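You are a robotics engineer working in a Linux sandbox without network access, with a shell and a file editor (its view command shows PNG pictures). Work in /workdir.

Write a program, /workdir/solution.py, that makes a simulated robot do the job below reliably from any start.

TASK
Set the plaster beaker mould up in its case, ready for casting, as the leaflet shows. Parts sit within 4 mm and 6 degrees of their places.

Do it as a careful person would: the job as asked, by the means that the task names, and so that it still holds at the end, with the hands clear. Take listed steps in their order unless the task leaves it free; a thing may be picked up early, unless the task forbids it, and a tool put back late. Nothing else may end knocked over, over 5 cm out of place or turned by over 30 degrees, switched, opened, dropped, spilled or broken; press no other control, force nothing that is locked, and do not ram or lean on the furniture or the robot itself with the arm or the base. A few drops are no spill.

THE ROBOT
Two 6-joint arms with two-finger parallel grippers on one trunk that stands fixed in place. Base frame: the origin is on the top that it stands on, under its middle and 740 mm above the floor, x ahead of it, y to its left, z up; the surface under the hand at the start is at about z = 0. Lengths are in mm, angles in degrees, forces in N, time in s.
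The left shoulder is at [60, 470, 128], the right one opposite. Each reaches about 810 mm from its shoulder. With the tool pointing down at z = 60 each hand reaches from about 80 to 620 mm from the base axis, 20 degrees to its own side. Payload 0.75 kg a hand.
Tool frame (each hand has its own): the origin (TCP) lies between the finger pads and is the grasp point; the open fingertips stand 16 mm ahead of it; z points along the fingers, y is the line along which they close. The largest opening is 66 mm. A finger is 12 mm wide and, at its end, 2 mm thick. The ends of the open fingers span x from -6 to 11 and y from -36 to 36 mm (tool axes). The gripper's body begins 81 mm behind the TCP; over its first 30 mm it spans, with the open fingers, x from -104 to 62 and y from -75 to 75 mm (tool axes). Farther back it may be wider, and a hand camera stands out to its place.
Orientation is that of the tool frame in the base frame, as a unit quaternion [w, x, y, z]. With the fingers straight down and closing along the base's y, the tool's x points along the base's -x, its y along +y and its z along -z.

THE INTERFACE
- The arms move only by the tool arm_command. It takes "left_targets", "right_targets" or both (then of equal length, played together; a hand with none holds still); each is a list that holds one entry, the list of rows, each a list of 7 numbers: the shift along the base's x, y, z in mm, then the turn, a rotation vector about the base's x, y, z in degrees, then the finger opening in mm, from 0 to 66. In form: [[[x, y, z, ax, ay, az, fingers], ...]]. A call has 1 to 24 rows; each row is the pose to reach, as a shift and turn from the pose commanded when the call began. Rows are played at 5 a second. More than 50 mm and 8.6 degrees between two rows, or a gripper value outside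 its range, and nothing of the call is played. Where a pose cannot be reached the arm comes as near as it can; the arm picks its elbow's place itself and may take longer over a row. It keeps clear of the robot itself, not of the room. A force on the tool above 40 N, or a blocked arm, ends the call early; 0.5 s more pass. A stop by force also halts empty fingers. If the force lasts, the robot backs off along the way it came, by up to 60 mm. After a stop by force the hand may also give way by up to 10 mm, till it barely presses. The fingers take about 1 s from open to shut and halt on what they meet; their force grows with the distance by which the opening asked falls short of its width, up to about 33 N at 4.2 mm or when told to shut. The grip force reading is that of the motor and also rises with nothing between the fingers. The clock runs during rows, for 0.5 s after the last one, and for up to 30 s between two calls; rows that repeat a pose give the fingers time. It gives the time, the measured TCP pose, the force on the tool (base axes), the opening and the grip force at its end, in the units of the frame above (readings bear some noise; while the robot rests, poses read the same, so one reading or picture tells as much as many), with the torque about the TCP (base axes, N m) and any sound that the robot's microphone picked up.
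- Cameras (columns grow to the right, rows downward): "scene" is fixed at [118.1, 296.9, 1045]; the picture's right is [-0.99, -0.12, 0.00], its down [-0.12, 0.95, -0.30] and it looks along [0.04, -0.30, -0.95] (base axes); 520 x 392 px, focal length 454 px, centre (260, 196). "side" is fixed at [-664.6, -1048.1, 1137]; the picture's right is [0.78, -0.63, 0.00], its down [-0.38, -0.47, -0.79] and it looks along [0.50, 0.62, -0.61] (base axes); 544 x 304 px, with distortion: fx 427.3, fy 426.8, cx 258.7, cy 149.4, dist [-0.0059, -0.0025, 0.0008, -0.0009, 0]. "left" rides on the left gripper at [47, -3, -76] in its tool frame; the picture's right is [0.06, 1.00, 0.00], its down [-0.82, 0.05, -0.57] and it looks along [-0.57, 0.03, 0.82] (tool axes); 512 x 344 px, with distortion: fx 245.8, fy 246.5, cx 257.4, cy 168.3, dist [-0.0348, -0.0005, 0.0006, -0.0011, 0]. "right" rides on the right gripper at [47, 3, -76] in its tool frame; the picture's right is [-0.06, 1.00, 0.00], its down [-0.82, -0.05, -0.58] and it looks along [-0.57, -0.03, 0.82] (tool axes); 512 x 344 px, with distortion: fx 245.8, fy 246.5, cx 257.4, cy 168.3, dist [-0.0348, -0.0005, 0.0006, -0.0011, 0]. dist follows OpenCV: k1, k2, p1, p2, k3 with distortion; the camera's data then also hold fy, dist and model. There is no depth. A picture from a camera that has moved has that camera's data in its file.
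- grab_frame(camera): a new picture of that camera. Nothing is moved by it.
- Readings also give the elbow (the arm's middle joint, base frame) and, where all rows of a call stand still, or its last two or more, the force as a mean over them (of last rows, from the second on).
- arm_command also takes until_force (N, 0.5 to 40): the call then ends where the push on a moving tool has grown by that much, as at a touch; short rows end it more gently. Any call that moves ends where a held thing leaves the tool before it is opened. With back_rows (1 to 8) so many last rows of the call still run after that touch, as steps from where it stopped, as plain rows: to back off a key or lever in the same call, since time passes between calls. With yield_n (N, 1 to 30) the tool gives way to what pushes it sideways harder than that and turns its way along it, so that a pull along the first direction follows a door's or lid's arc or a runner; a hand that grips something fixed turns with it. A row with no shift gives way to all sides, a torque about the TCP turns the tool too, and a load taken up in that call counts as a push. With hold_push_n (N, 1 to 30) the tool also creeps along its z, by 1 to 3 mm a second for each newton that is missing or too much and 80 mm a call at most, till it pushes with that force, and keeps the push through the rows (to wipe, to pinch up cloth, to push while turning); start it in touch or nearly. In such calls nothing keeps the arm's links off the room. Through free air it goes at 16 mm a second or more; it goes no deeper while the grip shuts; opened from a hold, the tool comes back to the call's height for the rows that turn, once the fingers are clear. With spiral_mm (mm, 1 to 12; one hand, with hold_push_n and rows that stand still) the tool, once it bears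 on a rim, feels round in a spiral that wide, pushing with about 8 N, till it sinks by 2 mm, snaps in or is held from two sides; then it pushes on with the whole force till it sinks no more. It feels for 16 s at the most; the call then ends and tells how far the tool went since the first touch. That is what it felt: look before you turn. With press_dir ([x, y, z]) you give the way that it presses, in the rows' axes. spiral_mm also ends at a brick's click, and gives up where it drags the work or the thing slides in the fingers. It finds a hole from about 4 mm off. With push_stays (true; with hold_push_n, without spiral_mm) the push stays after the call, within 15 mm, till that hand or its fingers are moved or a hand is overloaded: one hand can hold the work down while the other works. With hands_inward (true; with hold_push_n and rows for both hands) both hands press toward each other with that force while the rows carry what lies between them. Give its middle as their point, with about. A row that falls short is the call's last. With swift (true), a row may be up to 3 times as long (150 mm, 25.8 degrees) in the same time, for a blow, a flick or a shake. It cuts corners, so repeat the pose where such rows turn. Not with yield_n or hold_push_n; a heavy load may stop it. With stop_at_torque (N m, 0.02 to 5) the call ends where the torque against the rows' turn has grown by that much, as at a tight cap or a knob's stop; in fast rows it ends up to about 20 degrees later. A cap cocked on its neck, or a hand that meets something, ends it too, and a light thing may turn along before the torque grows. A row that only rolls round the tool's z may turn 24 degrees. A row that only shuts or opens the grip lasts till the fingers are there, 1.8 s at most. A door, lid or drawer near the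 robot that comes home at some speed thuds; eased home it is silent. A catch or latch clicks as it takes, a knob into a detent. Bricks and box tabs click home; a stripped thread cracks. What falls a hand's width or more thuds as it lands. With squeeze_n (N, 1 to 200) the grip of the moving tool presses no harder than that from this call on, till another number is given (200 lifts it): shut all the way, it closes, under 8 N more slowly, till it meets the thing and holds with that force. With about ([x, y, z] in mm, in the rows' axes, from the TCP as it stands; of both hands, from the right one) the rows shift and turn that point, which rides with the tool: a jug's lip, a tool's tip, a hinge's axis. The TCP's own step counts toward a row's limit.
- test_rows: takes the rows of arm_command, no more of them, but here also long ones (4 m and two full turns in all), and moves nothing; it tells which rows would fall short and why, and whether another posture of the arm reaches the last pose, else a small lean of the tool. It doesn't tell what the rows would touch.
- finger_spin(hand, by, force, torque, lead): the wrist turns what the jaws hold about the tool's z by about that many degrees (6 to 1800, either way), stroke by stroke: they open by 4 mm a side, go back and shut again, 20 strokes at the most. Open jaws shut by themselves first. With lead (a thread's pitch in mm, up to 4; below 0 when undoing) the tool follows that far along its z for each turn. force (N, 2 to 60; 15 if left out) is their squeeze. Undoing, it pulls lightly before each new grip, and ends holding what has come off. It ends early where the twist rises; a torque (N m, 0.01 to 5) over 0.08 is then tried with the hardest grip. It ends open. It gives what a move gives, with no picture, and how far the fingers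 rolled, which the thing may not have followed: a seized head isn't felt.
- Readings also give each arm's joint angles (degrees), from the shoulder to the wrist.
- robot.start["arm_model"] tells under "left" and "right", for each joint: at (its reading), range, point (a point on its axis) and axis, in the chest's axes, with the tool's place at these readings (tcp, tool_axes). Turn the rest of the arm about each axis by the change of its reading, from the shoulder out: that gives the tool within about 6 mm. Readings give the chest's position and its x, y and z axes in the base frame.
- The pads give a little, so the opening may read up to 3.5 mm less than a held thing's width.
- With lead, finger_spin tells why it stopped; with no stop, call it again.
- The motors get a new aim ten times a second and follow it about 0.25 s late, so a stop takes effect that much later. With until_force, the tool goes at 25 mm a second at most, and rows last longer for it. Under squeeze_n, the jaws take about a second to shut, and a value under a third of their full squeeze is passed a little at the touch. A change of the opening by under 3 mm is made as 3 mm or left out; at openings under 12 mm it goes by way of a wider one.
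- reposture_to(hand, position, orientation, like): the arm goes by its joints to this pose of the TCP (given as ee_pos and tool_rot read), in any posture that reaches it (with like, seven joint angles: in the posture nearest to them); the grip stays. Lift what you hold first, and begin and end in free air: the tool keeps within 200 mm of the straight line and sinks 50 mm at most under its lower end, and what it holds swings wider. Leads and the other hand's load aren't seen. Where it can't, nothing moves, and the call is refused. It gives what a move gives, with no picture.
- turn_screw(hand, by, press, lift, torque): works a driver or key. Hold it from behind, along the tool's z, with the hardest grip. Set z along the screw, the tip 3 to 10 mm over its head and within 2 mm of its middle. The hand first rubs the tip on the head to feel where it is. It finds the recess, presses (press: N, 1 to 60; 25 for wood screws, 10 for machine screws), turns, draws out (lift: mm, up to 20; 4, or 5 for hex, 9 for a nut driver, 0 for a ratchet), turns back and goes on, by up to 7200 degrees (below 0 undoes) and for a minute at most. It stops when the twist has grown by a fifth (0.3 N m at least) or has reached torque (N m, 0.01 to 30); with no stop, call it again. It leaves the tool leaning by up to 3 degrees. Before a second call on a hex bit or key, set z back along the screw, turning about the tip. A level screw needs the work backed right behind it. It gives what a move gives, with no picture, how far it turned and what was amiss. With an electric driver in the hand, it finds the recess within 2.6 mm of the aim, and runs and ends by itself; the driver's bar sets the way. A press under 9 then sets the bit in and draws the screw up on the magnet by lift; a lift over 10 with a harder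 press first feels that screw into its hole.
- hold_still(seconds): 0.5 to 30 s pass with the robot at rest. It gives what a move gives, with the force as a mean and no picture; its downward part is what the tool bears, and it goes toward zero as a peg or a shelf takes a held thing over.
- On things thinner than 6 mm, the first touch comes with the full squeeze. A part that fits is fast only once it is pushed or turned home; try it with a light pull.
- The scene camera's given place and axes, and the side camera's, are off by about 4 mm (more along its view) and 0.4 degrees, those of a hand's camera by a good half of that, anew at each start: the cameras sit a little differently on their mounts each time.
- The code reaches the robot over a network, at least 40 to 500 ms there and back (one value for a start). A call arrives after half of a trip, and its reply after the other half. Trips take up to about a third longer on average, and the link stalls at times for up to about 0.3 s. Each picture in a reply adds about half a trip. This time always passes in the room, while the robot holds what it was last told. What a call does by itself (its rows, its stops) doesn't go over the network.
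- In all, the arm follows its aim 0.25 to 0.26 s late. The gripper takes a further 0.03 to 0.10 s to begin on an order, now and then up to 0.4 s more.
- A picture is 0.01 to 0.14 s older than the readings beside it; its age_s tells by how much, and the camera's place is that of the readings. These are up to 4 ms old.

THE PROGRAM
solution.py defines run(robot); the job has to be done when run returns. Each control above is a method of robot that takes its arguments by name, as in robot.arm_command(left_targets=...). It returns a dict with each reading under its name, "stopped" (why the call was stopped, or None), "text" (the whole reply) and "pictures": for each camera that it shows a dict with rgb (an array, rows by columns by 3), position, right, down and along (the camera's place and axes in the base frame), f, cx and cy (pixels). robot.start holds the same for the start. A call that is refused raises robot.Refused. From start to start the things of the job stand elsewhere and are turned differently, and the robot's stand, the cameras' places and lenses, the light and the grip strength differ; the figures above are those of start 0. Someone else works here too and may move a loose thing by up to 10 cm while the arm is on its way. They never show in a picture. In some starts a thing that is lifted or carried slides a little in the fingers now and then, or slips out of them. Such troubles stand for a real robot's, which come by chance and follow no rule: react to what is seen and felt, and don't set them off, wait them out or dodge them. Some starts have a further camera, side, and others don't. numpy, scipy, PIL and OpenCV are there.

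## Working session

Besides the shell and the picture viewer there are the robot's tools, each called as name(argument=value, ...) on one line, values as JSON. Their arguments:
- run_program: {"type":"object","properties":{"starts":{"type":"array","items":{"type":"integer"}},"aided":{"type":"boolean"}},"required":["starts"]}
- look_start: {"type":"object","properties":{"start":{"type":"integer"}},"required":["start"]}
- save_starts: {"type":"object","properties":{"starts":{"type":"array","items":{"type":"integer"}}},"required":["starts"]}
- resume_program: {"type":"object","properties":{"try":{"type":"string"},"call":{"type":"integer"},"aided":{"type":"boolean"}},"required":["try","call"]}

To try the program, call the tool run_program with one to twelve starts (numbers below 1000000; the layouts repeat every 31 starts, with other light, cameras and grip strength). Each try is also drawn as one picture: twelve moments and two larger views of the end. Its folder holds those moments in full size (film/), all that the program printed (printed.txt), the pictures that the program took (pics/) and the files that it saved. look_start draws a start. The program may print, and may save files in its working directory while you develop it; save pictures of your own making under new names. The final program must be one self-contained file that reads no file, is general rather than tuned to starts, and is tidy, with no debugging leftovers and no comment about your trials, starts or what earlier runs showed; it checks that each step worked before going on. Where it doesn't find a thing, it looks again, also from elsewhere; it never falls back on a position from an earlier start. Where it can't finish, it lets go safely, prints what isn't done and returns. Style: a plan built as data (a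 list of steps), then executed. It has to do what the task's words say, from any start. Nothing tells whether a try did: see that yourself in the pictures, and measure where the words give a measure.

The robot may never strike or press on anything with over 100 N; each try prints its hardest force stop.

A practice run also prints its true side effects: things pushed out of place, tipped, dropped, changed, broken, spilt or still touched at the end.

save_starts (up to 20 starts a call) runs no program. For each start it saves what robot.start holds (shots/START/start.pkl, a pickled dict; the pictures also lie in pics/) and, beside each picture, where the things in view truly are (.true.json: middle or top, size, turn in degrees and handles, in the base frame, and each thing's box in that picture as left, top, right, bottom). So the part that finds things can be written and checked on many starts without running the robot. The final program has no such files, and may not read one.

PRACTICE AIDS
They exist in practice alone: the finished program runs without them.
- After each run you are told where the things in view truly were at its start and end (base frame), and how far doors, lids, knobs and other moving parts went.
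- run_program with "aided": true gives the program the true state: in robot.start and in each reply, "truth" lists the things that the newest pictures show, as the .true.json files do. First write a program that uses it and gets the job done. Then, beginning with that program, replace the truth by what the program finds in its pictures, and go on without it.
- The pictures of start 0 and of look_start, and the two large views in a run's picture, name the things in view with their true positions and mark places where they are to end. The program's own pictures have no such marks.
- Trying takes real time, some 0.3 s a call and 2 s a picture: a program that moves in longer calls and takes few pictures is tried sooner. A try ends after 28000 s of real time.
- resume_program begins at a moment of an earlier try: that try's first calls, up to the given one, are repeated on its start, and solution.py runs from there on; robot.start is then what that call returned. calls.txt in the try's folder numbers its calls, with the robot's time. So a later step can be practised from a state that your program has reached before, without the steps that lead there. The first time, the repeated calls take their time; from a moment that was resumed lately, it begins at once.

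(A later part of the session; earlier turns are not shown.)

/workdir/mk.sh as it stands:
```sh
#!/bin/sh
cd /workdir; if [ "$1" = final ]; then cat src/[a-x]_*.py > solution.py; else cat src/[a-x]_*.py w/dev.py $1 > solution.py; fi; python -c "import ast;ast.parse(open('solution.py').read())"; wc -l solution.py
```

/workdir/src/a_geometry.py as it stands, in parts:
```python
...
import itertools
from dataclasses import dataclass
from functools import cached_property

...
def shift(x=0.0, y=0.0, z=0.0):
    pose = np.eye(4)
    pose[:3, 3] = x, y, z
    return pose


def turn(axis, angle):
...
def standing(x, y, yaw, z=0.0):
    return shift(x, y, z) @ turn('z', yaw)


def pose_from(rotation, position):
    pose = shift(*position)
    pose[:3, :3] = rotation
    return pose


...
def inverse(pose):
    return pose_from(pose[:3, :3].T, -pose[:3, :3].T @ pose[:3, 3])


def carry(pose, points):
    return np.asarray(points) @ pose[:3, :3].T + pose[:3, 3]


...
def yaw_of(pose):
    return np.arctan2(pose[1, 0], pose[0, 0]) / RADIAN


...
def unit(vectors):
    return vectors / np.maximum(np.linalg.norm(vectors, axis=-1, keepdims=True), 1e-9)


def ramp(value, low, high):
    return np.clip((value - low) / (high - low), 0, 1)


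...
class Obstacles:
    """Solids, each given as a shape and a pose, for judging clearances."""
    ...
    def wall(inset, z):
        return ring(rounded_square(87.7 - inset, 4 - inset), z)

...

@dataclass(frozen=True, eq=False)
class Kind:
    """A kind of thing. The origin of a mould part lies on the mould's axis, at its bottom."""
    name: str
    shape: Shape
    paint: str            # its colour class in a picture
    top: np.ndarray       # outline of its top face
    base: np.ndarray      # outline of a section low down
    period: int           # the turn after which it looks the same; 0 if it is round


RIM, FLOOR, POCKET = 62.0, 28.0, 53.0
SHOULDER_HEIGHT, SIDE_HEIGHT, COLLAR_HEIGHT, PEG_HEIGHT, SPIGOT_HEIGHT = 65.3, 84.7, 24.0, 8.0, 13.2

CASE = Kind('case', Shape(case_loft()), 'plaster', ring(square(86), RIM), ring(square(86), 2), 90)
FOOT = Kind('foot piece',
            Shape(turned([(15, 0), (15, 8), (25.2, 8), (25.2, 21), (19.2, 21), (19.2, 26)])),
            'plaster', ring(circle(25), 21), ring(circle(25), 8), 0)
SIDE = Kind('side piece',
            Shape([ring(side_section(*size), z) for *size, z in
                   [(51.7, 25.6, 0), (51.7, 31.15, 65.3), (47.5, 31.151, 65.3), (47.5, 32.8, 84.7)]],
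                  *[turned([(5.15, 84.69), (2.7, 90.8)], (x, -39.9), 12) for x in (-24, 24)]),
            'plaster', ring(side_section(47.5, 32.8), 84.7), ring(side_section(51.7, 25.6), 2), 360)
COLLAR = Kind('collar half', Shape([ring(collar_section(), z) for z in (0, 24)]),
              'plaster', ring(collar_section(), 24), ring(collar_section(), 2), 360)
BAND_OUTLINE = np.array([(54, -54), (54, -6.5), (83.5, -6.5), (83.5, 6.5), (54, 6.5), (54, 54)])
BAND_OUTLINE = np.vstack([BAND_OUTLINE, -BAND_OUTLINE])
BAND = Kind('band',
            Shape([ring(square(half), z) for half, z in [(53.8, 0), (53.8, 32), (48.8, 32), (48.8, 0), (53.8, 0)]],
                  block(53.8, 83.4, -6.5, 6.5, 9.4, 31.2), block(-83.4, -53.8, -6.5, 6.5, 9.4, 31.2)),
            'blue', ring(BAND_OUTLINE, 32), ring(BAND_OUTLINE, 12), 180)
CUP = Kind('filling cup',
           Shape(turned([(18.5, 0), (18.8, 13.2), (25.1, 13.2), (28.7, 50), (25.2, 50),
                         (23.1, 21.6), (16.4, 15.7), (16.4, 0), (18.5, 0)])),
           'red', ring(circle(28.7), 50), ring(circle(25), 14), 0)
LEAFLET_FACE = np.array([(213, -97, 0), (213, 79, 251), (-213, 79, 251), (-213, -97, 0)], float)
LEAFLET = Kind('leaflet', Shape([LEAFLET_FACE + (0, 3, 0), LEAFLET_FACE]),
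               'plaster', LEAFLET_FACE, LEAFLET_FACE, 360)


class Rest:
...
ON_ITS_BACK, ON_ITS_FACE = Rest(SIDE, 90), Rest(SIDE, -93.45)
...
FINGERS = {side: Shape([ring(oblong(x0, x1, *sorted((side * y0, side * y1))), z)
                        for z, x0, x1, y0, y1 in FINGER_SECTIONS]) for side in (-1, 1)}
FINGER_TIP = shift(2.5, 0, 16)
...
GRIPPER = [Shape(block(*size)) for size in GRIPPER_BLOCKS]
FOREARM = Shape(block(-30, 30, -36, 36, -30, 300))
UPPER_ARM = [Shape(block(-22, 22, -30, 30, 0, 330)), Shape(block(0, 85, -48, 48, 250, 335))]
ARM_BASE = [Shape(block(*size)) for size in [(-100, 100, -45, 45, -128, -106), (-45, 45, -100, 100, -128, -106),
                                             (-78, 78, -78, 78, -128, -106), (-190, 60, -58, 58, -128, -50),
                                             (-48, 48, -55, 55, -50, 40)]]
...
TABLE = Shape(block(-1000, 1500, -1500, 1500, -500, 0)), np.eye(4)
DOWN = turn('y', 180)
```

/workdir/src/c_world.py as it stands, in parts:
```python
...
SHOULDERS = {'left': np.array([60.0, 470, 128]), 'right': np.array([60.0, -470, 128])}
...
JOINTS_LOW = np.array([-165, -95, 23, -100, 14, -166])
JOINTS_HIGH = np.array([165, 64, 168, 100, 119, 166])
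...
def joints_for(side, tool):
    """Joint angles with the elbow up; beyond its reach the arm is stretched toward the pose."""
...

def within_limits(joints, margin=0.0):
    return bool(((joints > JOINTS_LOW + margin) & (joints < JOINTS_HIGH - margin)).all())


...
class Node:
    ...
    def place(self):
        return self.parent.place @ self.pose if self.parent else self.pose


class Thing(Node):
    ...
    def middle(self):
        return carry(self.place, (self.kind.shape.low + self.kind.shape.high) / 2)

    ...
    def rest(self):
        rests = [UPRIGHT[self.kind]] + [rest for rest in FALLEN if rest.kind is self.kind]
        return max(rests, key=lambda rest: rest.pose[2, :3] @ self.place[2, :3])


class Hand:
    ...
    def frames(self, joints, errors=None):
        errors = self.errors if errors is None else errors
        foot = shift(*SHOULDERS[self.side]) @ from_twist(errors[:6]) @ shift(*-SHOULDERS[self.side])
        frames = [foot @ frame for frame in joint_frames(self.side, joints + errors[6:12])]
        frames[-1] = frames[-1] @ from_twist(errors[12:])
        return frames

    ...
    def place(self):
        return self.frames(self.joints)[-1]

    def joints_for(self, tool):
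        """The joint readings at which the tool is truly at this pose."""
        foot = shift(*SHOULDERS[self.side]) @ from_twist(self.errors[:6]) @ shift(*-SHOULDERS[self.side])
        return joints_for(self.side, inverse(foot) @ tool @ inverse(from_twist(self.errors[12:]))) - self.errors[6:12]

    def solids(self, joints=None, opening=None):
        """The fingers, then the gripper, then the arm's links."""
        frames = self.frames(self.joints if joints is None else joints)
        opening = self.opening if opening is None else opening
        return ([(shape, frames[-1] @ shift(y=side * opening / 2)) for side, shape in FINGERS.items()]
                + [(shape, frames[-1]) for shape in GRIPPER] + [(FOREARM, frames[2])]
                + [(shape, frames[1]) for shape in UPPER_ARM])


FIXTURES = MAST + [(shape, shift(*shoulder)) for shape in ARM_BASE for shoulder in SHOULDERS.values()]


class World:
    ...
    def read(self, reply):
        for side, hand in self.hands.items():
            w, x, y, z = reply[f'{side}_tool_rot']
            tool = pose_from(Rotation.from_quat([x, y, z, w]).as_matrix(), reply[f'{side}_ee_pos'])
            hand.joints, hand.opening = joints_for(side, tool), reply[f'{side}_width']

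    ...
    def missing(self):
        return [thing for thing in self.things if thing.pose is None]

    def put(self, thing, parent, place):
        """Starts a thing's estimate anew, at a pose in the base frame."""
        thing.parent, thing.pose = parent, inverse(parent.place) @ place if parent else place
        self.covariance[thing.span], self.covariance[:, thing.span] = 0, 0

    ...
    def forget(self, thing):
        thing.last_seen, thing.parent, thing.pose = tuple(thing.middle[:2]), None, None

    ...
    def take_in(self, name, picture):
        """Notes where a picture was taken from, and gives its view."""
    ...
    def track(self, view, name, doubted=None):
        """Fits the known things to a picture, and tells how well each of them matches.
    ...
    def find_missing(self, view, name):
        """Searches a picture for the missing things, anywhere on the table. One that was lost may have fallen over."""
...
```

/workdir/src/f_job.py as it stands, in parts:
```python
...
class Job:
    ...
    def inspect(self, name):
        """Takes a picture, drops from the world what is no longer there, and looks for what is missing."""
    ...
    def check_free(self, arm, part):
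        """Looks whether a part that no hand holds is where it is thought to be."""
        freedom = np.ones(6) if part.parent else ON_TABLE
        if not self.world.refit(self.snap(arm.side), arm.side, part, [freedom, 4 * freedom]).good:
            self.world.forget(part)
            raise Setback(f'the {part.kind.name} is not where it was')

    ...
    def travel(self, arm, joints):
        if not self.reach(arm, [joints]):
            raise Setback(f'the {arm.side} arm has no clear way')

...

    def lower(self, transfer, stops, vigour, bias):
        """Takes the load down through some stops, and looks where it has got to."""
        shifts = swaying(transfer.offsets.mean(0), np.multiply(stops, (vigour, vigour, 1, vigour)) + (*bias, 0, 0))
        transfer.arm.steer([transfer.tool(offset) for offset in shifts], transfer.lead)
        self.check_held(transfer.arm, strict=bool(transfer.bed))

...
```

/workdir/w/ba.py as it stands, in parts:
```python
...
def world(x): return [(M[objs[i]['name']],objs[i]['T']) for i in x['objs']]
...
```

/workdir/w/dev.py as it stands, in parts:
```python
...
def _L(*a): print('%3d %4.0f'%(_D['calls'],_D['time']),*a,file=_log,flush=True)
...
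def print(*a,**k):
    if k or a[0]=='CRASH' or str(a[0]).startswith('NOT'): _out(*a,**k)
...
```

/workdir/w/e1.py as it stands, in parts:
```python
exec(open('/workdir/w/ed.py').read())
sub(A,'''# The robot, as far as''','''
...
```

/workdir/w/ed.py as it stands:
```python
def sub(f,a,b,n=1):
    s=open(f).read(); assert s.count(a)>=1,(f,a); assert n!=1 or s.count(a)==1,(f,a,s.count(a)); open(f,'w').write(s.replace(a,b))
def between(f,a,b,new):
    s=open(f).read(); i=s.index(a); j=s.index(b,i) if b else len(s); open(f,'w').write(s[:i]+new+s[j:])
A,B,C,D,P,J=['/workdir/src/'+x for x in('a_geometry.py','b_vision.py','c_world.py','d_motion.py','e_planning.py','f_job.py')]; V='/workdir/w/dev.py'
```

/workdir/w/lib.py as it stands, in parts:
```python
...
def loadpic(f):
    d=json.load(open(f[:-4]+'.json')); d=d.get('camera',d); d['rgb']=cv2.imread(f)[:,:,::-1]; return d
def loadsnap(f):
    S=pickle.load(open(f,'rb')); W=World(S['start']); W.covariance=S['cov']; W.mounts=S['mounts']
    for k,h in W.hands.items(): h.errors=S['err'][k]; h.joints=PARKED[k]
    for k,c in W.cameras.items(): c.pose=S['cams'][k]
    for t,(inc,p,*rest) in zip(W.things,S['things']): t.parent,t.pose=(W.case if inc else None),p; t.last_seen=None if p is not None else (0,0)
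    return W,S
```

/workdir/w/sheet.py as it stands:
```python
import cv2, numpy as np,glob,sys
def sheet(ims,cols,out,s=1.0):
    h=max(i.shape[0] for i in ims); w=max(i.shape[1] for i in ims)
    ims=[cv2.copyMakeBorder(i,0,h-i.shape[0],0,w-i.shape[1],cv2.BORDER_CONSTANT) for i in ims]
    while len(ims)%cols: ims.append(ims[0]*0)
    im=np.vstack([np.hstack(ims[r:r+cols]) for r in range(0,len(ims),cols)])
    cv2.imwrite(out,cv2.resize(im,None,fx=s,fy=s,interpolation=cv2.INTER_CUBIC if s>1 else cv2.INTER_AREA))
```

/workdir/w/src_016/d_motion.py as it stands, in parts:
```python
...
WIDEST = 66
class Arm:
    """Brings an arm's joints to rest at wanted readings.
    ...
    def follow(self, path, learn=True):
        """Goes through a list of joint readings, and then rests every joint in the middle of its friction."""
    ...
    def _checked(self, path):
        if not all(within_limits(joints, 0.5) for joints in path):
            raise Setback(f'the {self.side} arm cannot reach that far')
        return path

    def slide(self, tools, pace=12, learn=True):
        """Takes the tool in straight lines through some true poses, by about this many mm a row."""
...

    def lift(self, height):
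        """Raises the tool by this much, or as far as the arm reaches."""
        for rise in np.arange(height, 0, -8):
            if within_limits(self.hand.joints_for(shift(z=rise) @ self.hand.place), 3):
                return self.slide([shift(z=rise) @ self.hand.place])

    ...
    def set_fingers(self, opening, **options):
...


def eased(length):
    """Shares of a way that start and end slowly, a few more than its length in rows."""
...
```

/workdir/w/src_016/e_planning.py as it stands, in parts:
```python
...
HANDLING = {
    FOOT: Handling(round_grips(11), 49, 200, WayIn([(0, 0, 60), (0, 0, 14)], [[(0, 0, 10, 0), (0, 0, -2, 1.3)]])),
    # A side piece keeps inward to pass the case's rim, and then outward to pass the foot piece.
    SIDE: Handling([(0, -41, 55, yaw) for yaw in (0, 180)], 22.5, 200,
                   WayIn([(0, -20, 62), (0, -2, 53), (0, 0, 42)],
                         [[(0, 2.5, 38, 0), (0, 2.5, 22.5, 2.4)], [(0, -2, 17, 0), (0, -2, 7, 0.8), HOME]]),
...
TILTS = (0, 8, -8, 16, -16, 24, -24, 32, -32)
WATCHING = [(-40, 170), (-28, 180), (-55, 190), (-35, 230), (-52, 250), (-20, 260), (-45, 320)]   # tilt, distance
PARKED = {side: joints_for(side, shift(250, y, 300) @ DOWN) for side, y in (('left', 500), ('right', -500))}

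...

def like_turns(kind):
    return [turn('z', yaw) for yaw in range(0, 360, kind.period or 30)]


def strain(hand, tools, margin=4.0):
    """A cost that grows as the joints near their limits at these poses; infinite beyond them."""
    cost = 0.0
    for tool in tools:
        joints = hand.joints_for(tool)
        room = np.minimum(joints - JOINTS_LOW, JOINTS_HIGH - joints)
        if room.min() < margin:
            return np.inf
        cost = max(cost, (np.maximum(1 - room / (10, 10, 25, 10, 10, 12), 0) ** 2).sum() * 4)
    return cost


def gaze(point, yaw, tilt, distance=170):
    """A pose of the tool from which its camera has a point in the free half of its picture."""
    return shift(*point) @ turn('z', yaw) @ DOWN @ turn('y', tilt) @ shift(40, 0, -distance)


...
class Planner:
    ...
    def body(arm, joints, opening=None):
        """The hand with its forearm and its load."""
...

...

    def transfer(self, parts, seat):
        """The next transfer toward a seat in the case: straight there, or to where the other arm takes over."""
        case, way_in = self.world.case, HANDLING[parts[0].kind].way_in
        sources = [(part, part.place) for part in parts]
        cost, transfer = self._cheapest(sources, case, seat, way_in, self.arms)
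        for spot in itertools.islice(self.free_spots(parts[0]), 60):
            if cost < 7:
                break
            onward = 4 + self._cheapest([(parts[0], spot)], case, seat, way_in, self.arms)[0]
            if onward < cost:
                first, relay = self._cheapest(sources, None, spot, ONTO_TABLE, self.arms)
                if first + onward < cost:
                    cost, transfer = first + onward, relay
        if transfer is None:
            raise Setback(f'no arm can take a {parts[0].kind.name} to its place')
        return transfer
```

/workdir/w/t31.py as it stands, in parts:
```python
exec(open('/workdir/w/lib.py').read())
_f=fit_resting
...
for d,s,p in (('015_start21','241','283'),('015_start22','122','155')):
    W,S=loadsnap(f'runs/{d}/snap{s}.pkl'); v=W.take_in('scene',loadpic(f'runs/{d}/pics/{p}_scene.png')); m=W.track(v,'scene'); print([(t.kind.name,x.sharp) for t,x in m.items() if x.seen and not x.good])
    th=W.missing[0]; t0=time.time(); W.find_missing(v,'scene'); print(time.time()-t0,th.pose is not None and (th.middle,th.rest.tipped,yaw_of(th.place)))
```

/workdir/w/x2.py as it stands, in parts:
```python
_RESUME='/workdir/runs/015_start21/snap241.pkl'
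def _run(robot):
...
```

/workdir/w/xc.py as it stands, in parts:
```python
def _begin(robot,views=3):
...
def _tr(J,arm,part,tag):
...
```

```bash
cd /workdir && cat runs/019_start22/log.txt | cut -c1-200;  python - <<'E'
exec(open('w/sheet.py').read())
sheet([cv2.imread(x) for x in sorted(glob.glob('runs/019_start22/pics/*left.png'))[:9]],3,'w/a.png',1)
E
```

```text
  4  370   pic1 scene 0.1s ca1:201/75/100
  4  370   find 4.2s missing [] leaflet [ 635.0  -44.8 -100.5] []
  4  370   pic2 scene 0.1s ca1:201/75/100
  6  380   pic3 left 0.1s 
  6  380   find 2.1s missing [] leaflet [ 635.0  -44.8 -100.5] []
  6  380   pic4 left 0.3s 
  6  380 NOTE 0 (array([ 325.1,  407.0,   14.1]), -93.45, np.float64(95.95542819243038))
  8  389   pic5 left 0.0s 
  8  389   find 2.0s missing [] leaflet [ 635.0  -44.8 -100.5] []
  8  389   pic6 left 0.2s 
  8  389 NOTE 60 (array([ 325.0,  406.6,   14.1]), -93.45, np.float64(95.9860885006862))
  8  389 NOTE [((9, 0, 18.8), array([-32.1, -20.1, 157.1,  32.2,  28.0, 115.6])), ((-3, 0, 18.8), array([-30.9, -19.7, 156.1,  31.2,  28.0, -62.2]))]
 10  396   pic7 left 0.1s si7:226/96/100 | chg [ 0.0  0.0 -0.2 -0.0  0.0  0.0] err [-0.5  1.2 -1.9 -0.6] tilt 94
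 11  400   slide miss [ 0.7  1.3 -0.8  0.1  0.3  0.1] F [-0.2 -1.2  1.6] w 66.1
 12  400   pic8 left 0.3s si7:221/97/100 | chg [-0.1 -0.0  0.2 -0.0  0.0  0.0] err [-0.6  1.2 -1.6 -0.6] tilt 94
 13  404   slide miss [-0.1  0.1  0.5  0.2  0.3 -0.1] F [-3.0  3.9  0.7] w 66.1
 14  406   slide miss [-0.0  0.5 -0.1  0.0  0.1 -0.1] F [ 2.1  0.7 -1.7] w 66.1
 17  412   trim  miss [-0.7  0.6 -1.6  0.7  1.2 -0.0]
 18  412 NOTE at w 66.1 tip [ 282.3  401.3   14.7] {'centre': [329.0, 401.0, 15.0], 'yaw': 96.0, 'tilt': 94}
 19  416   fingers 0 -> 56.2 32.5
 20  416 NOTE closed w 56.2 tip [ 281.4  401.3   14.6] {'centre': [329.0, 401.0, 15.0], 'yaw': 96.0, 'tilt': 94}
 21  420 REPLY arm_command stopped in row 7 (left hand): the held thing left the tool; the commanded pose is now the measured one []
 22  421 SETBACK stopped in row 7 (left hand): the held thing left the tool; the commanded pose is now the measured one
 22  421 CRASH le "solution.py", line 1082, in slide
    self.follow(self._checked(path), learn)
    ~~~~~~~~~~~^^^^^^^^^^^^^^^^^^^^^^^^^^^^
  File "solution.py", line 1055, in follow
    self.play(commands + [command, command, np.where(way, at - self.lags(at).mean(0), command)])
    ~~~~~~~~~^^^^^^^^^^^^^^^^^^^^^^^^^^^^^^^^^^^^^^^^^^^^^^^^^^^^^^^^^^^^^^^^^^^^^^^^^^^^^^^^^^^
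  File "solution.py", line 1038, in play
    raise Setback(reply['stopped'] or f'the {self.side} arm fell short')
<run_path>.Setback: stopped in row 7 (left hand): the held thing left the tool; the commanded pose is now the measured one

 22  421 END
```

View /workdir/w/a.png

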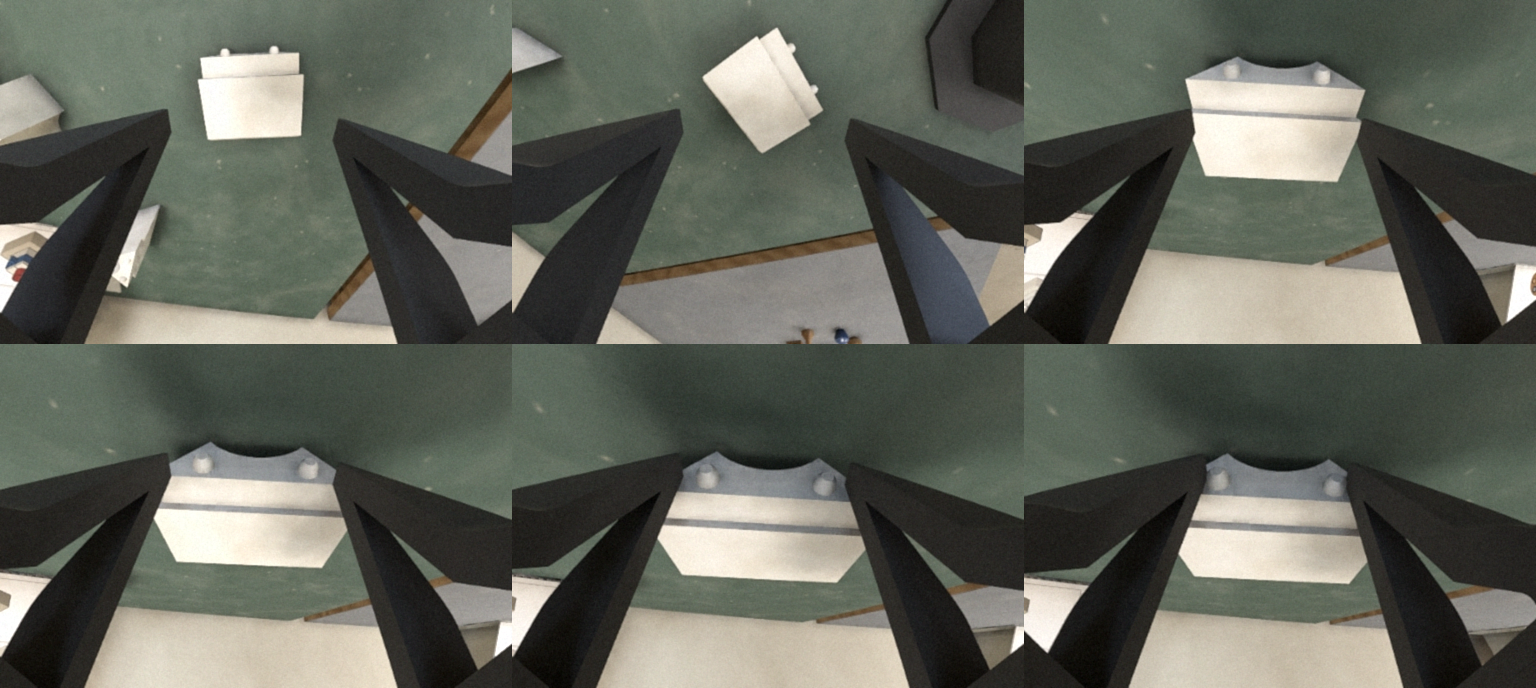

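```bash
cd /workdir && cat > w/x3.py <<'E'
_RESUME='/workdir/runs/015_start22/snap122.pkl'
def keygrip(rest,beta,flip=0,deep=0):
    s=np.sign(rest.tipped)
    R=turn('x',-s*beta)@turn('z',90+180*flip)@DOWN
    corner=min([(-3,0,18.8),(9,0,18.8)],key=lambda c:carry(R,c)[2])
    return shift(0,-39.9-s*deep,84.7)@R@shift(*-np.array(corner)),corner
def _run(robot):
    J,W,part,arm=_begin(robot,1); rest=part.rest
    for mode,beta,deep,sq in (('drag',76,8,200),('drag',76,8,10),('const',76,8,200),('rigid',76,8,200),('const',70,4,10),('rigid',76,8,10)):
      try:
        _L('NOTE ====',mode,beta,deep,sq)
        g,c=keygrip(rest,beta,0,deep); arm.opening=66
        J.travel(arm,arm.hand.joints_for(shift(z=40)@part.place@shift(z=4)@g)); J.check_free(arm,part)
        arm.slide([shift(z=20)@part.place@shift(z=4)@g]); arm.slide([part.place@shift(z=4)@g],learn=False)
        arm.slide([part.place@shift(z=-4)@g],learn=False); J.check_free(arm,part)
        arm.set_fingers(0,squeeze_n=sq); _tr(J,arm,part,'closed'); W.read(robot.hold_still(seconds=3)); _tr(J,arm,part,'later')
        P0=part.place; T0=arm.hand.place; hinge=P0@shift(0,-18.1,0); key=carry(P0,(0,-39.9,87))
        if mode=='drag':
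            arm.slide([shift(-20)@T0],learn=False); _tr(J,arm,part,'pulled')
            M=shift(-20)@shift(*part.middle)
            arm.slide([M@turn('z',20)@inverse(M)@shift(-20)@T0],learn=False); _tr(J,arm,part,'turned')
        else:
          for a in (10,20,30,45,30,15,0):
            H=hinge@turn('x',a)@inverse(hinge)
            arm.slide([H@T0 if mode=='rigid' else shift(*(carry(H,key)-key))@T0],learn=False); _tr(J,arm,part,'raised %d'%a)
      except Setback: _L('NOTE w',arm.hand.opening)
      arm.set_fingers(66); arm.lift(70); W.forget(part); J.inspect(arm.side)
E
./mk.sh "w/xc.py w/x3.py"
```

```text
1831 solution.py
```

resume_program(try="015_start22", call=122, aided=true)

```text
start 22: the program ran to its end; ended at 448 s after 32 calls; force stops 0; side effects: none; picture: runs/020_start22/film.png
truly, at the start (base frame, mm): foot piece middle [527.0, 394.0, 13.0], turned -32.0 degrees; side piece middle [419.0, 353.0, 46.0], turned 115.0 degrees; side piece middle [375.0, 157.0, 46.0], turned -17.0 degrees; side piece middle [551.0, 235.0, 46.0], turned 159.0 degrees; side piece middle [86.0, 142.0, 46.0], turned 156.0 degrees; collar half middle [133.0, -70.0, 12.0], turned -145.0 degrees; collar half middle [159.0, -275.0, 12.0], turned 88.0 degrees; mould band middle [384.0, -219.0, 16.0], turned 110.0 degrees; filling cup middle [476.0, -26.0, 25.0], turned 78.0 degrees; mould case middle [315.0, 24.0, 31.0], turned -101.0 degrees; leaflet middle [642.0, -52.0, 133.0], turned -100.0 degrees
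truly, at the end (base frame, mm): foot piece middle [316.0, 24.0, 33.0], turned -131.0 degrees; side piece middle [317.0, 409.0, 15.0], turned 110.0 degrees; side piece middle [375.0, 157.0, 46.0], turned -17.0 degrees; side piece middle [551.0, 235.0, 46.0], turned 159.0 degrees; side piece middle [281.0, 30.0, 74.0], turned -100.0 degrees; collar half middle [133.0, -70.0, 12.0], turned -145.0 degrees; collar half middle [159.0, -275.0, 12.0], turned 88.0 degrees; mould band middle [384.0, -219.0, 16.0], turned 110.0 degrees; filling cup middle [476.0, -26.0, 25.0], turned 78.0 degrees; mould case middle [315.0, 24.0, 31.0], turned -101.0 degrees
CRASH un
    J.travel(arm,arm.hand.joints_for(shift(z=40)@part.place@shift(z=4)@g)); J.check_free(arm,part)
                                     ~~~~~~~~~~~^~~~~~~~~~~
ValueError: matmul: Input operand 1 does not have enough dimensions (has 0, gufunc core with signature (n?,k),(k,m?)->(n?,m?) requires 1)
```

```bash
cd /workdir && grep -v "REPLY\|find\|s $" runs/020_start22/log.txt | cut -c1-160
```

```text
  4  370   pic1 scene 0.1s ca1:201/75/100
  4  370   pic2 scene 0.1s ca1:201/75/100
  6  380 NOTE 0 (array([ 325.1,  407.0,   14.1]), -93.45, np.float64(95.95405206751535))
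  6  380 NOTE ==== drag 76 8 200
  9  394   pic5 left 0.3s si7:189/95/99 | chg [-0.2  0.0 -0.2 -0.0 -0.1 -0.0] err [-0.3  1.2 -1.9 -0.5] tilt 94
 10  397   slide miss [-0.9 -0.1 -0.4  0.1  0.2  0.1] F [ 0.2  0.4  0.4] w 66.1
 12  401 SETBACK the left arm fell short
 12  401 NOTE w 66.1
 13  403   fingers 66 -> 66.1 0.0
 14  406   slide miss [ 0.6 -0.2 -0.1  0.0  0.0  0.2] F [-1.1 -1.2 -1.5] w 66.1
 15  406 NOTE ==== drag 76 8 10
 17  412   pic8 left 0.2s si7:189/99/99 | chg [-0.1  0.0 -0.2 -0.0 -0.0  0.0] err [-0.4  1.2 -1.8 -0.5] tilt 94
 18  416   slide miss [-0.7  0.4  1.0  0.0  0.0 -0.2] F [ 1.4  0.3  1.7] w 66.1
 19  419   slide miss [ 0.9 -0.0 -1.4  0.0  0.1 -0.0] F [-3.2  1.0  2.2] w 66.1
 20  421   slide miss [-0.5  1.1 -1.8  0.2  0.4 -0.0] F [-3.0 -1.4  0.4] w 66.1
 21  421   pic9 left 0.3s si7:257/61/94 | chg [ 0.0  0.2 -3.4 -0.0 -0.2 -0.0] err [-1.0  1.2 -1.2 -0.4] tilt 94
 21  421   pic10 left 0.2s si7:263/72/99 | chg [ 0.0  0.3 -4.1 -0.0 -0.2 -0.0] err [-1.0  1.2 -1.9 -0.3] tilt 94
 22  426   fingers 0 -> 56.5 8.8
 23  426 NOTE closed w 56.5 tip [ 283.8  402.3   11.2] {'centre': [333.0, 402.0, 15.0], 'yaw': 96.0, 'tilt': 94}
 25  430 NOTE later w 56.5 tip [ 283.8  402.3   11.2] {'centre': [333.0, 402.0, 15.0], 'yaw': 96.0, 'tilt': 94}
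 26  434   slide miss [ 1.0  0.3  0.5 -0.0 -0.1  0.0] F [ 0.6  1.8 -0.2] w 56.0
 27  434 NOTE pulled w 56.0 tip [ 263.0  401.8   10.7] {'centre': [314.0, 402.0, 15.0], 'yaw': 96.0, 'tilt': 94}
 29  440 SETBACK stopped in row 13 (left hand): the held thing left the tool; the commanded pose is now the measured one
 29  440 NOTE w 27.5
 30  443   fingers 66 -> 65.5 0.1
 31  446   slide miss [ 0.0  0.7  0.8 -0.1  0.2  0.1] F [ 1.1 -0.4 -0.8] w 65.5
 32  446 NOTE ==== const 76 8 200
 32  446 CRASH Traceback (most recent call last):
  File "solution.py", line 1788, in run
    try: _run(_Robot(robot))
         ~~~~^^^^^^^^^^^^^^^
  File "solution.py", line 1817, in _run
    J.travel(arm,arm.hand.joints_for(shift(z=40)@part.place@shift(z=4)@g)); J.check_free(arm,part)
                                     ~~~~~~~~~~~^~~~~~~~~~~
ValueError: matmul: Input operand 1 does not have enough dimensions (has 0, gufunc core with signature (n?,k),(k,m?)->(n?,m?) requires 1)

 32  446 END
```

```bash
cd /workdir && cat > w/e2.py <<'E'
exec(open('/workdir/w/ed.py').read())
between(P,"def strain(","def gaze",'''def strain(hand, tools):
    """A cost that grows as the joints near their limits, or the hand its arm's base; infinite beyond them."""
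    cost = 0.0
    for tool in tools:
        joints = hand.joints_for(tool)
        room = np.minimum(joints - JOINTS_LOW, JOINTS_HIGH - joints)
        if room.min() < 4:
            return np.inf
        local, gap = shift(*-SHOULDERS[hand.side]) @ tool, np.inf
        if np.hypot(*carry(local, (0, 0, -100))[:2]) < 260:
            gap = OWN_BASE.gap(gripper_solids(local, 50))
        cost = max(cost, 4 * (ramp(-room / (10, 10, 25, 10, 10, 12), -1, 0) ** 2).sum() + 0.6 * max(32 - gap, 0))
    return cost if cost < 16 else np.inf


''')
sub(P,"PARKED = {","OWN_BASE = Obstacles([(shape, np.eye(4)) for shape in ARM_BASE])\nPARKED = {")
between(C,"        opening = self.opening if opening is None else opening\n","\n\nFIXTURES",'''        return (gripper_solids(frames[-1], self.opening if opening is None else opening)
                + [(FOREARM, frames[2])] + [(shape, frames[1]) for shape in UPPER_ARM])
''')
sub(C,"def within_limits",'''def gripper_solids(tool, opening):
    return ([(shape, tool @ shift(y=side * opening / 2)) for side, shape in FINGERS.items()]
            + [(shape, tool) for shape in GRIPPER])


def within_limits''')
sub(P,"def like_turns",'''@dataclass(frozen=True, eq=False)
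class Scoop:
    """A way of taking up a lying side piece, which is too wide for the fingers.

    The slanted, open hand slides one fingertip under the top end, raises that end till
    the piece is as steep as the fingers, and then goes on round its wall.
    """
    arm: Arm
    source: np.ndarray   # the pose of the lying piece
    steepness: float
    tilt: float
    yaw: float

    @property
    def on_its_back(self):
        return self.source[2, 1] > 0

    def raised(self, angle):
        """The pose of the piece when it is tipped up on its bottom edge."""
        hinge = shift(y=-51.7 if self.on_its_back else -18.1)
        return self.source @ hinge @ turn('x', -angle if self.on_its_back else angle) @ inverse(hinge)

    def tool(self, angle=0.0, ahead=0.0, depth=0.0, opening=WIDEST):
        """The tool's pose with the piece tipped up on the lower finger, moved ahead and deeper along the piece."""
        end, lip = self.raised(self.steepness), (0, -47.5 if self.on_its_back else -32.3, SIDE_HEIGHT)
        tool = pose_from(end[:3, :3], (0, 0, 0)) @ shift(y=opening / 2 * (1 if self.on_its_back else -1))
        tool = tool @ turn('z', self.yaw) @ DOWN @ turn('y', self.tilt) @ inverse(FINGER_TIP)
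        sunk = carry(self.source, lip)[2] + min(carry(pose, shape.corners)[:, 2].min()
                                                for shape, pose in gripper_solids(tool, opening)[:2])
        forward = -unit(self.source[:3, 2] * (1, 1, 0))
        return shift(*carry(self.raised(angle), lip) + ahead * forward - (sunk / end[2, 2] + depth) * end[:3, 2]) @ tool

    @property
    def stops(self):
        """Over the table before the piece, on the table, under the piece, and round its wall."""
        return [shift(z=50) @ self.tool(ahead=-18), self.tool(ahead=-18), self.tool(ahead=6),
                self.tool(self.steepness, 12, 26, 42)]


def like_turns''')
sub(P,"    def transfer(self, parts, seat):",'''    def scoop(self, part, source):
        """The best way of scooping up a side piece that lies at this pose; None if there is none."""
        options = []
        for arm, steepness, tilt, yaw in itertools.product(self.arms, STEEPNESSES, TILTS, (0, 180)):
            scoop = Scoop(arm, source, steepness, tilt, yaw)
            options.append((strain(arm.hand, scoop.stops) + (tilt / 16) ** 2 + abs(steepness - 45) / 8, scoop))
        for cost, scoop in sorted(options, key=lambda option: option[0]):
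            if cost == np.inf:
                return None
            arm, obstacles = scoop.arm, self.obstacles(scoop.arm, [part])
            bodies = [self.body(arm, arm.hand.joints_for(tool), WIDEST) for tool in scoop.stops]
            if all(obstacles.gap(body) > 5 and Obstacles([TABLE]).gap(body[2:]) > 8 for body in bodies):
                return scoop

    def transfer(self, parts, seat):''')
sub(P,"WATCHING = [","STEEPNESSES = (38, 45, 55)\nWATCHING = [")
sub(J,"    def lower(self",'''    def scoop_up(self, part, scoop):
        arm, steepness = scoop.arm, scoop.steepness
        arm.opening = WIDEST
        self.travel(arm, arm.hand.joints_for(scoop.stops[0]))
        self.check_free(arm, part)
        scoop = replace(scoop, source=part.place)
        _, before, under, around = scoop.stops
        for tool in (before, before, under):
            arm.slide([shift(z=-4) @ tool], pace=8, learn=False)
        _tr(self,arm,part,'under')
        arm.sweep([scoop.tool(share * (steepness - 8), 6 + 6 * share) for share in eased(16)])
        _tr(self,arm,part,'raised')
        arm.set_fingers(42)
        _tr(self,arm,part,'narrowed')
        arm.slide([around], pace=4, learn=False)
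        _tr(self,arm,part,'around')
        arm.set_fingers(0, squeeze_n=HANDLING[SIDE].squeeze)
        _tr(self,arm,part,'closed')

    def lower(self''')
sub(D,"    def lift(self",'''    def sweep(self, tools):
        """Takes the tool through true poses, one a row."""
        self.follow(self._checked([self.hand.joints_for(tool) for tool in tools]), learn=False)

    def lift(self''')
sub(A,"import dataclass\n","import dataclass, replace\n")
E
python w/e2.py; cat > w/t32.py <<'E'
exec(open('/workdir/w/lib.py').read())
for d,s,rest,spot in (('015_start21','241',ON_ITS_BACK,standing(140.8,-120,34.4)),('015_start22','122',ON_ITS_FACE,standing(325.6,407,96))):
    W,S=loadsnap(f'runs/{d}/snap{s}.pkl'); part=W.missing[0]; W.put(part,None,spot@rest.pose); arms=[Arm(None,W,s) for s in SHOULDERS]; P=Planner(W,arms)
    t0=time.time(); sc=P.scoop(part,part.place); print(time.time()-t0,sc and (sc.arm.side,sc.steepness,sc.tilt,sc.yaw))
    if sc:
        for T in sc.stops: print(T[:3,3],sc.arm.hand.joints_for(T))
    rng=np.random.default_rng(0); n=ok=0; O=Obstacles([(t.kind.shape,t.place) for t in W.known if t is not part]+FIXTURES); bad=[]
    while n<100:
        r=[ON_ITS_BACK,ON_ITS_FACE][n%2]; x=(rng.uniform(80,500),rng.uniform(-450,450),rng.uniform(0,360)); p=standing(*x)@r.pose
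        if O.gap([(SIDE.shape,p)])<0: continue
        n+=1; sc=P.scoop(part,p); ok+=sc is not None
    print(ok,n)
E
python w/t32.py
```

```text
0.3563413619995117 None
75 100
0.08610892295837402 ('left', 55, 16, 180)
[ 289.39  396.34   86.69] [-51.50 -18.77 149.09  52.07  56.63  -5.38]
[ 289.39  396.34   36.69] [-51.37  -7.95 153.19  61.86  48.40 -21.13]
[ 313.26  398.85   36.69] [-45.61  -5.61 150.48  64.85  45.58 -18.65]
[ 369.57  404.77   74.95] [-35.08  -6.54 140.22  59.61  44.59  -0.06]
80 100
```

```bash
cd /workdir && cat > w/x4.py <<'E'
_RESUME='/workdir/runs/015_start22/snap122.pkl'
def _run(robot):
    J,W,part,arm=_begin(robot,1)
    sc=J.planner.scoop(part,part.place); _L('NOTE',sc.arm.side,sc.steepness,sc.tilt,sc.yaw)
    J.scoop_up(part,sc)
    arm.lift(30); _tr(J,arm,part,'lifted')
E
./mk.sh "w/xc.py w/x4.py"; cat > w/pv.py <<'E'
exec(open('w/sheet.py').read())
f=sorted(glob.glob('runs/%s*/pics/*%s.png'%(sys.argv[1],sys.argv[2])))[int(sys.argv[3]):int(sys.argv[4])]; print([x[-13:] for x in f])
sheet([cv2.imread(x) for x in f],3,'w/a.png',float(sys.argv[5]) if len(sys.argv)>5 else 0.8)
E
```

```text
1894 solution.py
```

resume_program(try="015_start22", call=122, aided=true)

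```text
start 22: the program ran to its end; ended at 423 s after 23 calls; force stops 0; side effects: mould side0 is still touched; picture: runs/021_start22/film.png
truly, at the start (base frame, mm): foot piece middle [527.0, 394.0, 13.0], turned -32.0 degrees; side piece middle [419.0, 353.0, 46.0], turned 115.0 degrees; side piece middle [375.0, 157.0, 46.0], turned -17.0 degrees; side piece middle [551.0, 235.0, 46.0], turned 159.0 degrees; side piece middle [86.0, 142.0, 46.0], turned 156.0 degrees; collar half middle [133.0, -70.0, 12.0], turned -145.0 degrees; collar half middle [159.0, -275.0, 12.0], turned 88.0 degrees; mould band middle [384.0, -219.0, 16.0], turned 110.0 degrees; filling cup middle [476.0, -26.0, 25.0], turned 78.0 degrees; mould case middle [315.0, 24.0, 31.0], turned -101.0 degrees; leaflet middle [642.0, -52.0, 133.0], turned -100.0 degrees
truly, at the end (base frame, mm): foot piece middle [316.0, 24.0, 33.0], turned -131.0 degrees; side piece middle [385.0, 406.0, 75.0], turned 99.0 degrees; side piece middle [375.0, 157.0, 46.0], turned -17.0 degrees; side piece middle [551.0, 235.0, 46.0], turned 159.0 degrees; side piece middle [281.0, 30.0, 74.0], turned -100.0 degrees; collar half middle [133.0, -70.0, 12.0], turned -145.0 degrees; collar half middle [159.0, -275.0, 12.0], turned 88.0 degrees; mould band middle [384.0, -219.0, 16.0], turned 110.0 degrees; filling cup middle [476.0, -26.0, 25.0], turned 78.0 degrees; mould case middle [315.0, 24.0, 31.0], turned -101.0 degrees
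```

```bash
cd /workdir && grep -v "REPLY\|find\|s $" runs/021_start22/log.txt | cut -c1-160; python w/pv.py 021 left 1 10
```

```text
  4  370   pic1 scene 0.1s ca1:201/75/100
  4  370   pic2 scene 0.1s ca1:201/75/100
  6  379 NOTE 0 (array([ 325.1,  407.0,   14.1]), -93.45, np.float64(95.96694224784041))
  6  379 NOTE left 55 16 180
  9  390   pic5 left 0.3s si7:243/94/99 | chg [-0.2 -0.0  0.3  0.0 -0.2 -0.0] err [-0.3  1.2 -1.5 -0.4] tilt 94
 10  395   slide miss [ 1.2  0.3 -1.0 -0.1 -0.2  0.0] F [-1.2 -1.7  2.2] w 65.7
 11  397   slide miss [ 1.2  0.3 -1.0 -0.3 -0.1  0.1] F [-5.9 -3.7  6.2] w 65.9
 12  400   slide miss [-0.1  1.2 -1.4 -0.2 -0.1  0.2] F [-1.8 -3.0  3.1] w 65.9
 13  400 NOTE under w 65.9 tip [ 321.3  405.2   22.9] {'centre': [332.0, 402.0, 15.0], 'yaw': 97.0, 'tilt': 94}
 15  406 NOTE raised w 66.1 tip [ 360.6  409.3   85.0] {'centre': [363.0, 405.0, 44.0], 'yaw': 98.0, 'tilt': 43}
 16  410   fingers 42 -> 41.9 0.1
 17  410 NOTE narrowed w 41.9 tip [ 360.8  409.4   85.2] {'centre': [370.0, 406.0, 46.0], 'yaw': 98.0, 'tilt': 35}
 18  415   slide miss [-0.2  1.1 -0.8 -0.0  0.0 -0.1] F [ 1.8  1.0 -0.7] w 41.9
 19  415 NOTE around w 41.9 tip [ 377.6  411.5   64.8] {'centre': [374.0, 406.0, 47.0], 'yaw': 98.0, 'tilt': 30}
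 20  419   fingers 0 -> 23.4 33.3
 21  419 NOTE closed w 23.4 tip [ 377.9  411.4   64.8] {'centre': [381.0, 407.0, 48.0], 'yaw': 99.0, 'tilt': 22}
 22  422   slide miss [-0.8  1.6  1.4 -0.1 -0.2  0.1] F [ 3.9 -4.4 -0.6] w 22.0
 23  422 NOTE lifted w 22.0 tip [ 378.7  410.3   93.3] {'centre': [385.0, 406.0, 75.0], 'yaw': 99.0, 'tilt': 30}
 23  422 END
['/165_left.png', '/170_left.png', '/172_left.png', '/174_left.png', '/176_left.png', '/179_left.png', '/181_left.png']
```

View /workdir/w/a.png

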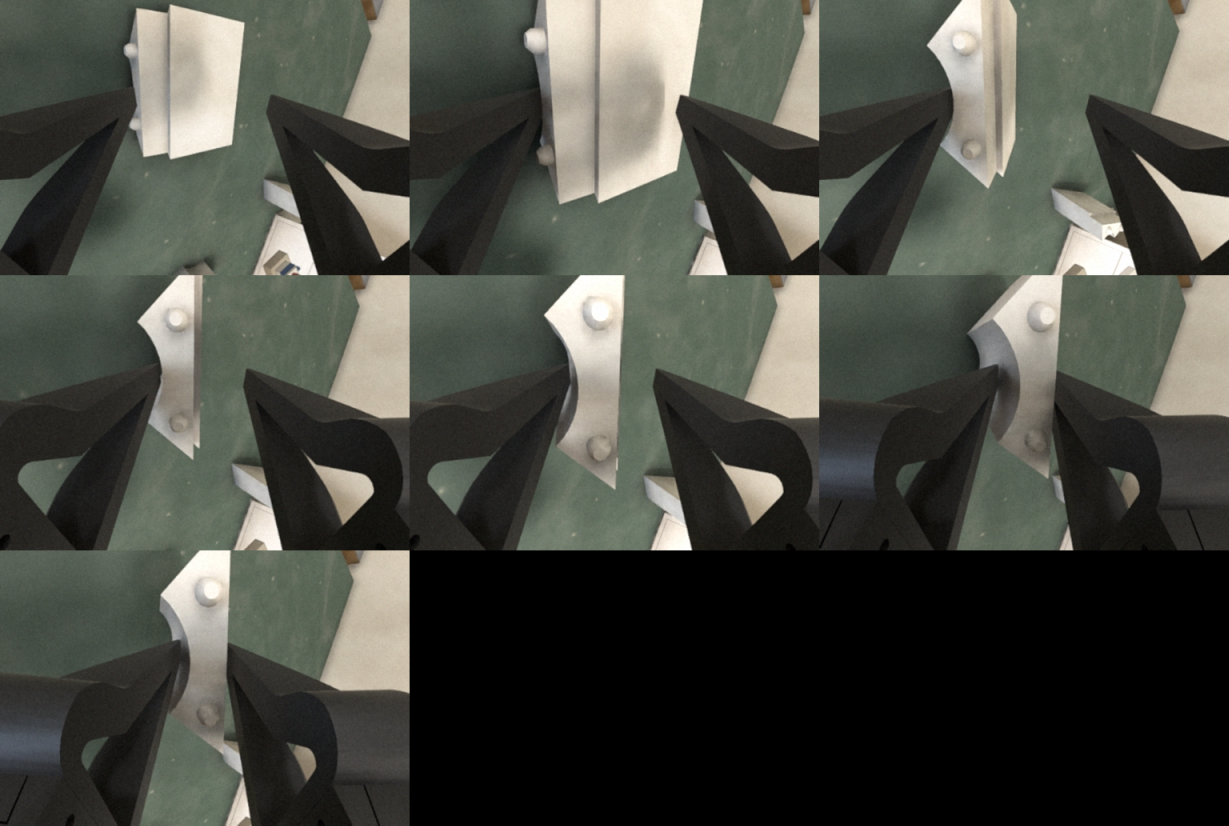

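```bash
cd /workdir && cat > w/e3.py <<'E'
exec(open('/workdir/w/ed.py').read())
sub(P,"self.tool(self.steepness, 12, 26, 42)]\n",'''self.tool(self.steepness - 5, 10, 26, 42)]


@dataclass(frozen=True, eq=False)
class Shove:
    """A push of a lying piece along an arc, with both fingers of the open hand at one of its edges."""
    arm: Arm
    tools: list


def along_arc(frame, length, bend):
    """The moves, about a centimetre apart, that take a frame ahead along its x while turning it."""
    count = int(length / 10)
    step = turn('z', bend / count / 2) @ shift(length / count) @ turn('z', bend / count / 2)
    return [frame @ np.linalg.matrix_power(step, k) @ inverse(frame) for k in range(count + 1)]
''')
sub(P,"    def transfer(self, parts, seat):",'''    def _pushing(self, part, frame, moves):
        """A shove that makes these moves of a part, from behind a frame on the table under it; None if there is none."""
        piece = Obstacles([(part.kind.shape, part.place)])
        for tilt, yaw, arm in itertools.product((0, 15, -15, 30, -30), (0, 180), self.arms):
            tool = frame @ standing(-90, 0, yaw, 8) @ DOWN @ turn('y', tilt) @ inverse(FINGER_TIP)
            for _ in range(3):
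                tool = shift(*frame[:3, 0] * piece.gap(gripper_solids(tool, WIDEST)[:2])) @ tool
            start, obstacles = shift(*-9 * frame[:3, 0]) @ tool, self.obstacles(arm, [part])
            tools = [shift(z=55) @ start, start] + [move @ tool for move in moves] + [moves[-1] @ start]
            if strain(arm.hand, tools) < 5 and all(
                    obstacles.gap(self.body(arm, arm.hand.joints_for(tool), WIDEST)) > 4 for tool in tools):
                return Shove(arm, tools)

    def shove(self, part):
        """A shove after which a lying side piece can be scooped up, or else one that takes it into the open."""
        obstacles = Obstacles([(thing.kind.shape, thing.place) for thing in self.world.known if thing is not part]
                              + FIXTURES)
        best = -np.inf, None
        for (length, bend), heading in itertools.product(SHOVES, range(0, 360, 90)):
            frame = standing(*part.middle[:2], yaw_of(part.place) + heading)
            moves = along_arc(frame, length, bend)
            gaps = [obstacles.gap([(part.kind.shape, move @ part.place)]) for move in moves]
            x, y, _ = carry(moves[-1], part.middle)
            inland = min(x - 30, 560 - x, 520 - abs(y))
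            shove = inland > 0 and min(gaps) > min(gaps[0], 8) - 4 and self._pushing(part, frame, moves)
            if shove and self.scoop(part, moves[-1] @ part.place, 12):
                return shove
            if shove and min(gaps[-1], inland) > best[0]:
                best = min(gaps[-1], inland), shove
        return best[1]

    def transfer(self, parts, seat):''')
sub(P,"def scoop(self, part, source):","def scoop(self, part, source, room=4):")
sub(P,"obstacles.gap(body) > 5 and Obstacles([TABLE])","obstacles.gap(body) > room and Obstacles([TABLE])")
sub(P,"WATCHING = [","SHOVES = [(length, length * curve) for length in (40, 70, 110) for curve in (0, 0.25, -0.25, 0.5, -0.5)]\nWATCHING = [")
E
python w/e3.py; cat > w/t32.py <<'E'
exec(open('/workdir/w/lib.py').read())
for d,s,rest,spot in (('015_start21','241',ON_ITS_BACK,standing(140.8,-120,34.4)),('015_start22','122',ON_ITS_FACE,standing(325.6,407,96))):
    W,S=loadsnap(f'runs/{d}/snap{s}.pkl'); part=W.missing[0]; W.put(part,None,spot@rest.pose); arms=[Arm(None,W,s) for s in SHOULDERS]; P=Planner(W,arms)
    def solve(v=0):
        for k in range(4):
            sc=P.scoop(part,part.place)
            if sc: 
                if v: print(sc.arm.side,sc.steepness,sc.tilt,sc.yaw)
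                return k
            t0=time.time(); sh=P.shove(part)
            if not sh: return 8
            part.pose=sh.tools[-1]@inverse(sh.tools[1])@part.pose
            if v: print(time.time()-t0,sh.arm.side,part.middle,yaw_of(part.pose))
        return 9
    solve(1)
    rng=np.random.default_rng(0); n=0; O=Obstacles([(t.kind.shape,t.place) for t in W.known if t is not part]+FIXTURES); res=[]
    while n<100:
        r=[ON_ITS_BACK,ON_ITS_FACE][n%2]; x=(rng.uniform(80,500),rng.uniform(-450,450),rng.uniform(0,360)); p=standing(*x)@r.pose
        if O.gap([(SIDE.shape,p)])<0: continue
        n+=1; part.pose=p; res.append(solve())
        if res[-1]>7: print(res[-1],np.array(x))
    print(np.bincount(res))
E
python w/t32.py
```

```text
8.485177993774414 right [  68.11 -201.16   16.80] 61.900000000000006
right 55 24 180
8 [ 180.54  338.84   21.08]
9 [ 107.75  307.19   24.01]
8 [ 497.87 -165.65   65.78]
8 [ 257.97   77.67   44.17]
8 [ 411.48   51.15   80.08]
8 [ 496.11 -211.77  299.05]
8 [ 362.81   61.37  226.25]
[ 75  16   2   0   0   0   0   0   6   1]
left 55 16 180
8 [ 153.78  326.86  194.93]
8 [ 180.54  338.84   21.08]
9 [ 107.75  307.19   24.01]
8 [ 490.87   80.88  115.09]
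8 [ 472.18  165.65  296.56]
8 [ 473.36 -101.09   59.32]
8 [ 111.56   45.94   69.05]
8 [ 115.60   73.71  264.93]
8 [ 238.53  187.65   83.13]
8 [ 212.81 -110.96  177.91]
[ 80   9   1   0   0   0   0   0   9   1]
```

```bash
cd /workdir && cat > w/t31.py <<'E'
exec(open('/workdir/w/lib.py').read())
_f=fit_resting
def fit_resting(view,cam,rest,spot,solids):
    p,m=_f(view,cam,rest,spot,solids)
    if m>1.0: print('  ',rest.kind.name,rest.tipped,'%.2f'%m,(p@inverse(rest.pose))[:2,3],'%.0f'%yaw_of(p),'from',spot[:2,3],'%.0f'%yaw_of(spot))
    return p,m
ims=[]
for d,s,fs in (('015_start21','241',sorted(glob.glob('runs/017*/pics/*.png'))),('015_start22','122',sorted(glob.glob('runs/019*/pics/*.png'))[:4])):
    W,S=loadsnap(f'runs/{d}/snap{s}.pkl'); th=W.missing[0]
    for f in fs:
        name=f[:-4].split('_')[-1]; v=W.take_in(name,loadpic(f)); m=W.track(v,name); print(f)
        if name!='scene':
            W.find_missing(v,name); ims.append(cv2.cvtColor(np.uint8(v.paint['plaster']*127+128),cv2.COLOR_GRAY2BGR))
            if th.pose is not None: W.forget(th)
sheet(ims,3,'w/a.png',0.7)
E
python w/t31.py
```

```text
runs/017_start21/pics/289_scene.png
runs/017_start21/pics/292_right.png
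   collar half 0.0 1.15 [ 123.11 -105.23] -145 from [ 125.00 -106.00] -140
   side piece 90 1.53 [ 140.79 -119.90] 34 from [ 140.00 -121.00] 30
runs/017_start21/pics/294_right.png
   side piece 90 1.10 [ 136.65 -114.83] -145 from [ 137.00 -115.00] -140
   side piece 90 1.57 [ 140.73 -120.08] 35 from [ 137.00 -115.00] 30
runs/017_start21/pics/296_right.png
   side piece 90 1.16 [ 139.56 -118.28] 34 from [ 137.00 -115.00] 30
runs/019_start22/pics/160_scene.png
runs/019_start22/pics/162_left.png
   side piece -93.45 1.62 [ 325.59  407.03] 96 from [ 329.00  407.00] 100
runs/019_start22/pics/164_left.png
   side piece -93.45 1.72 [ 325.61  406.70] 96 from [ 329.00  407.00] 100
runs/019_start22/pics/167_left.png
   side piece -93.45 1.74 [ 325.57  406.65] 96 from [ 326.00  407.00] 100
```

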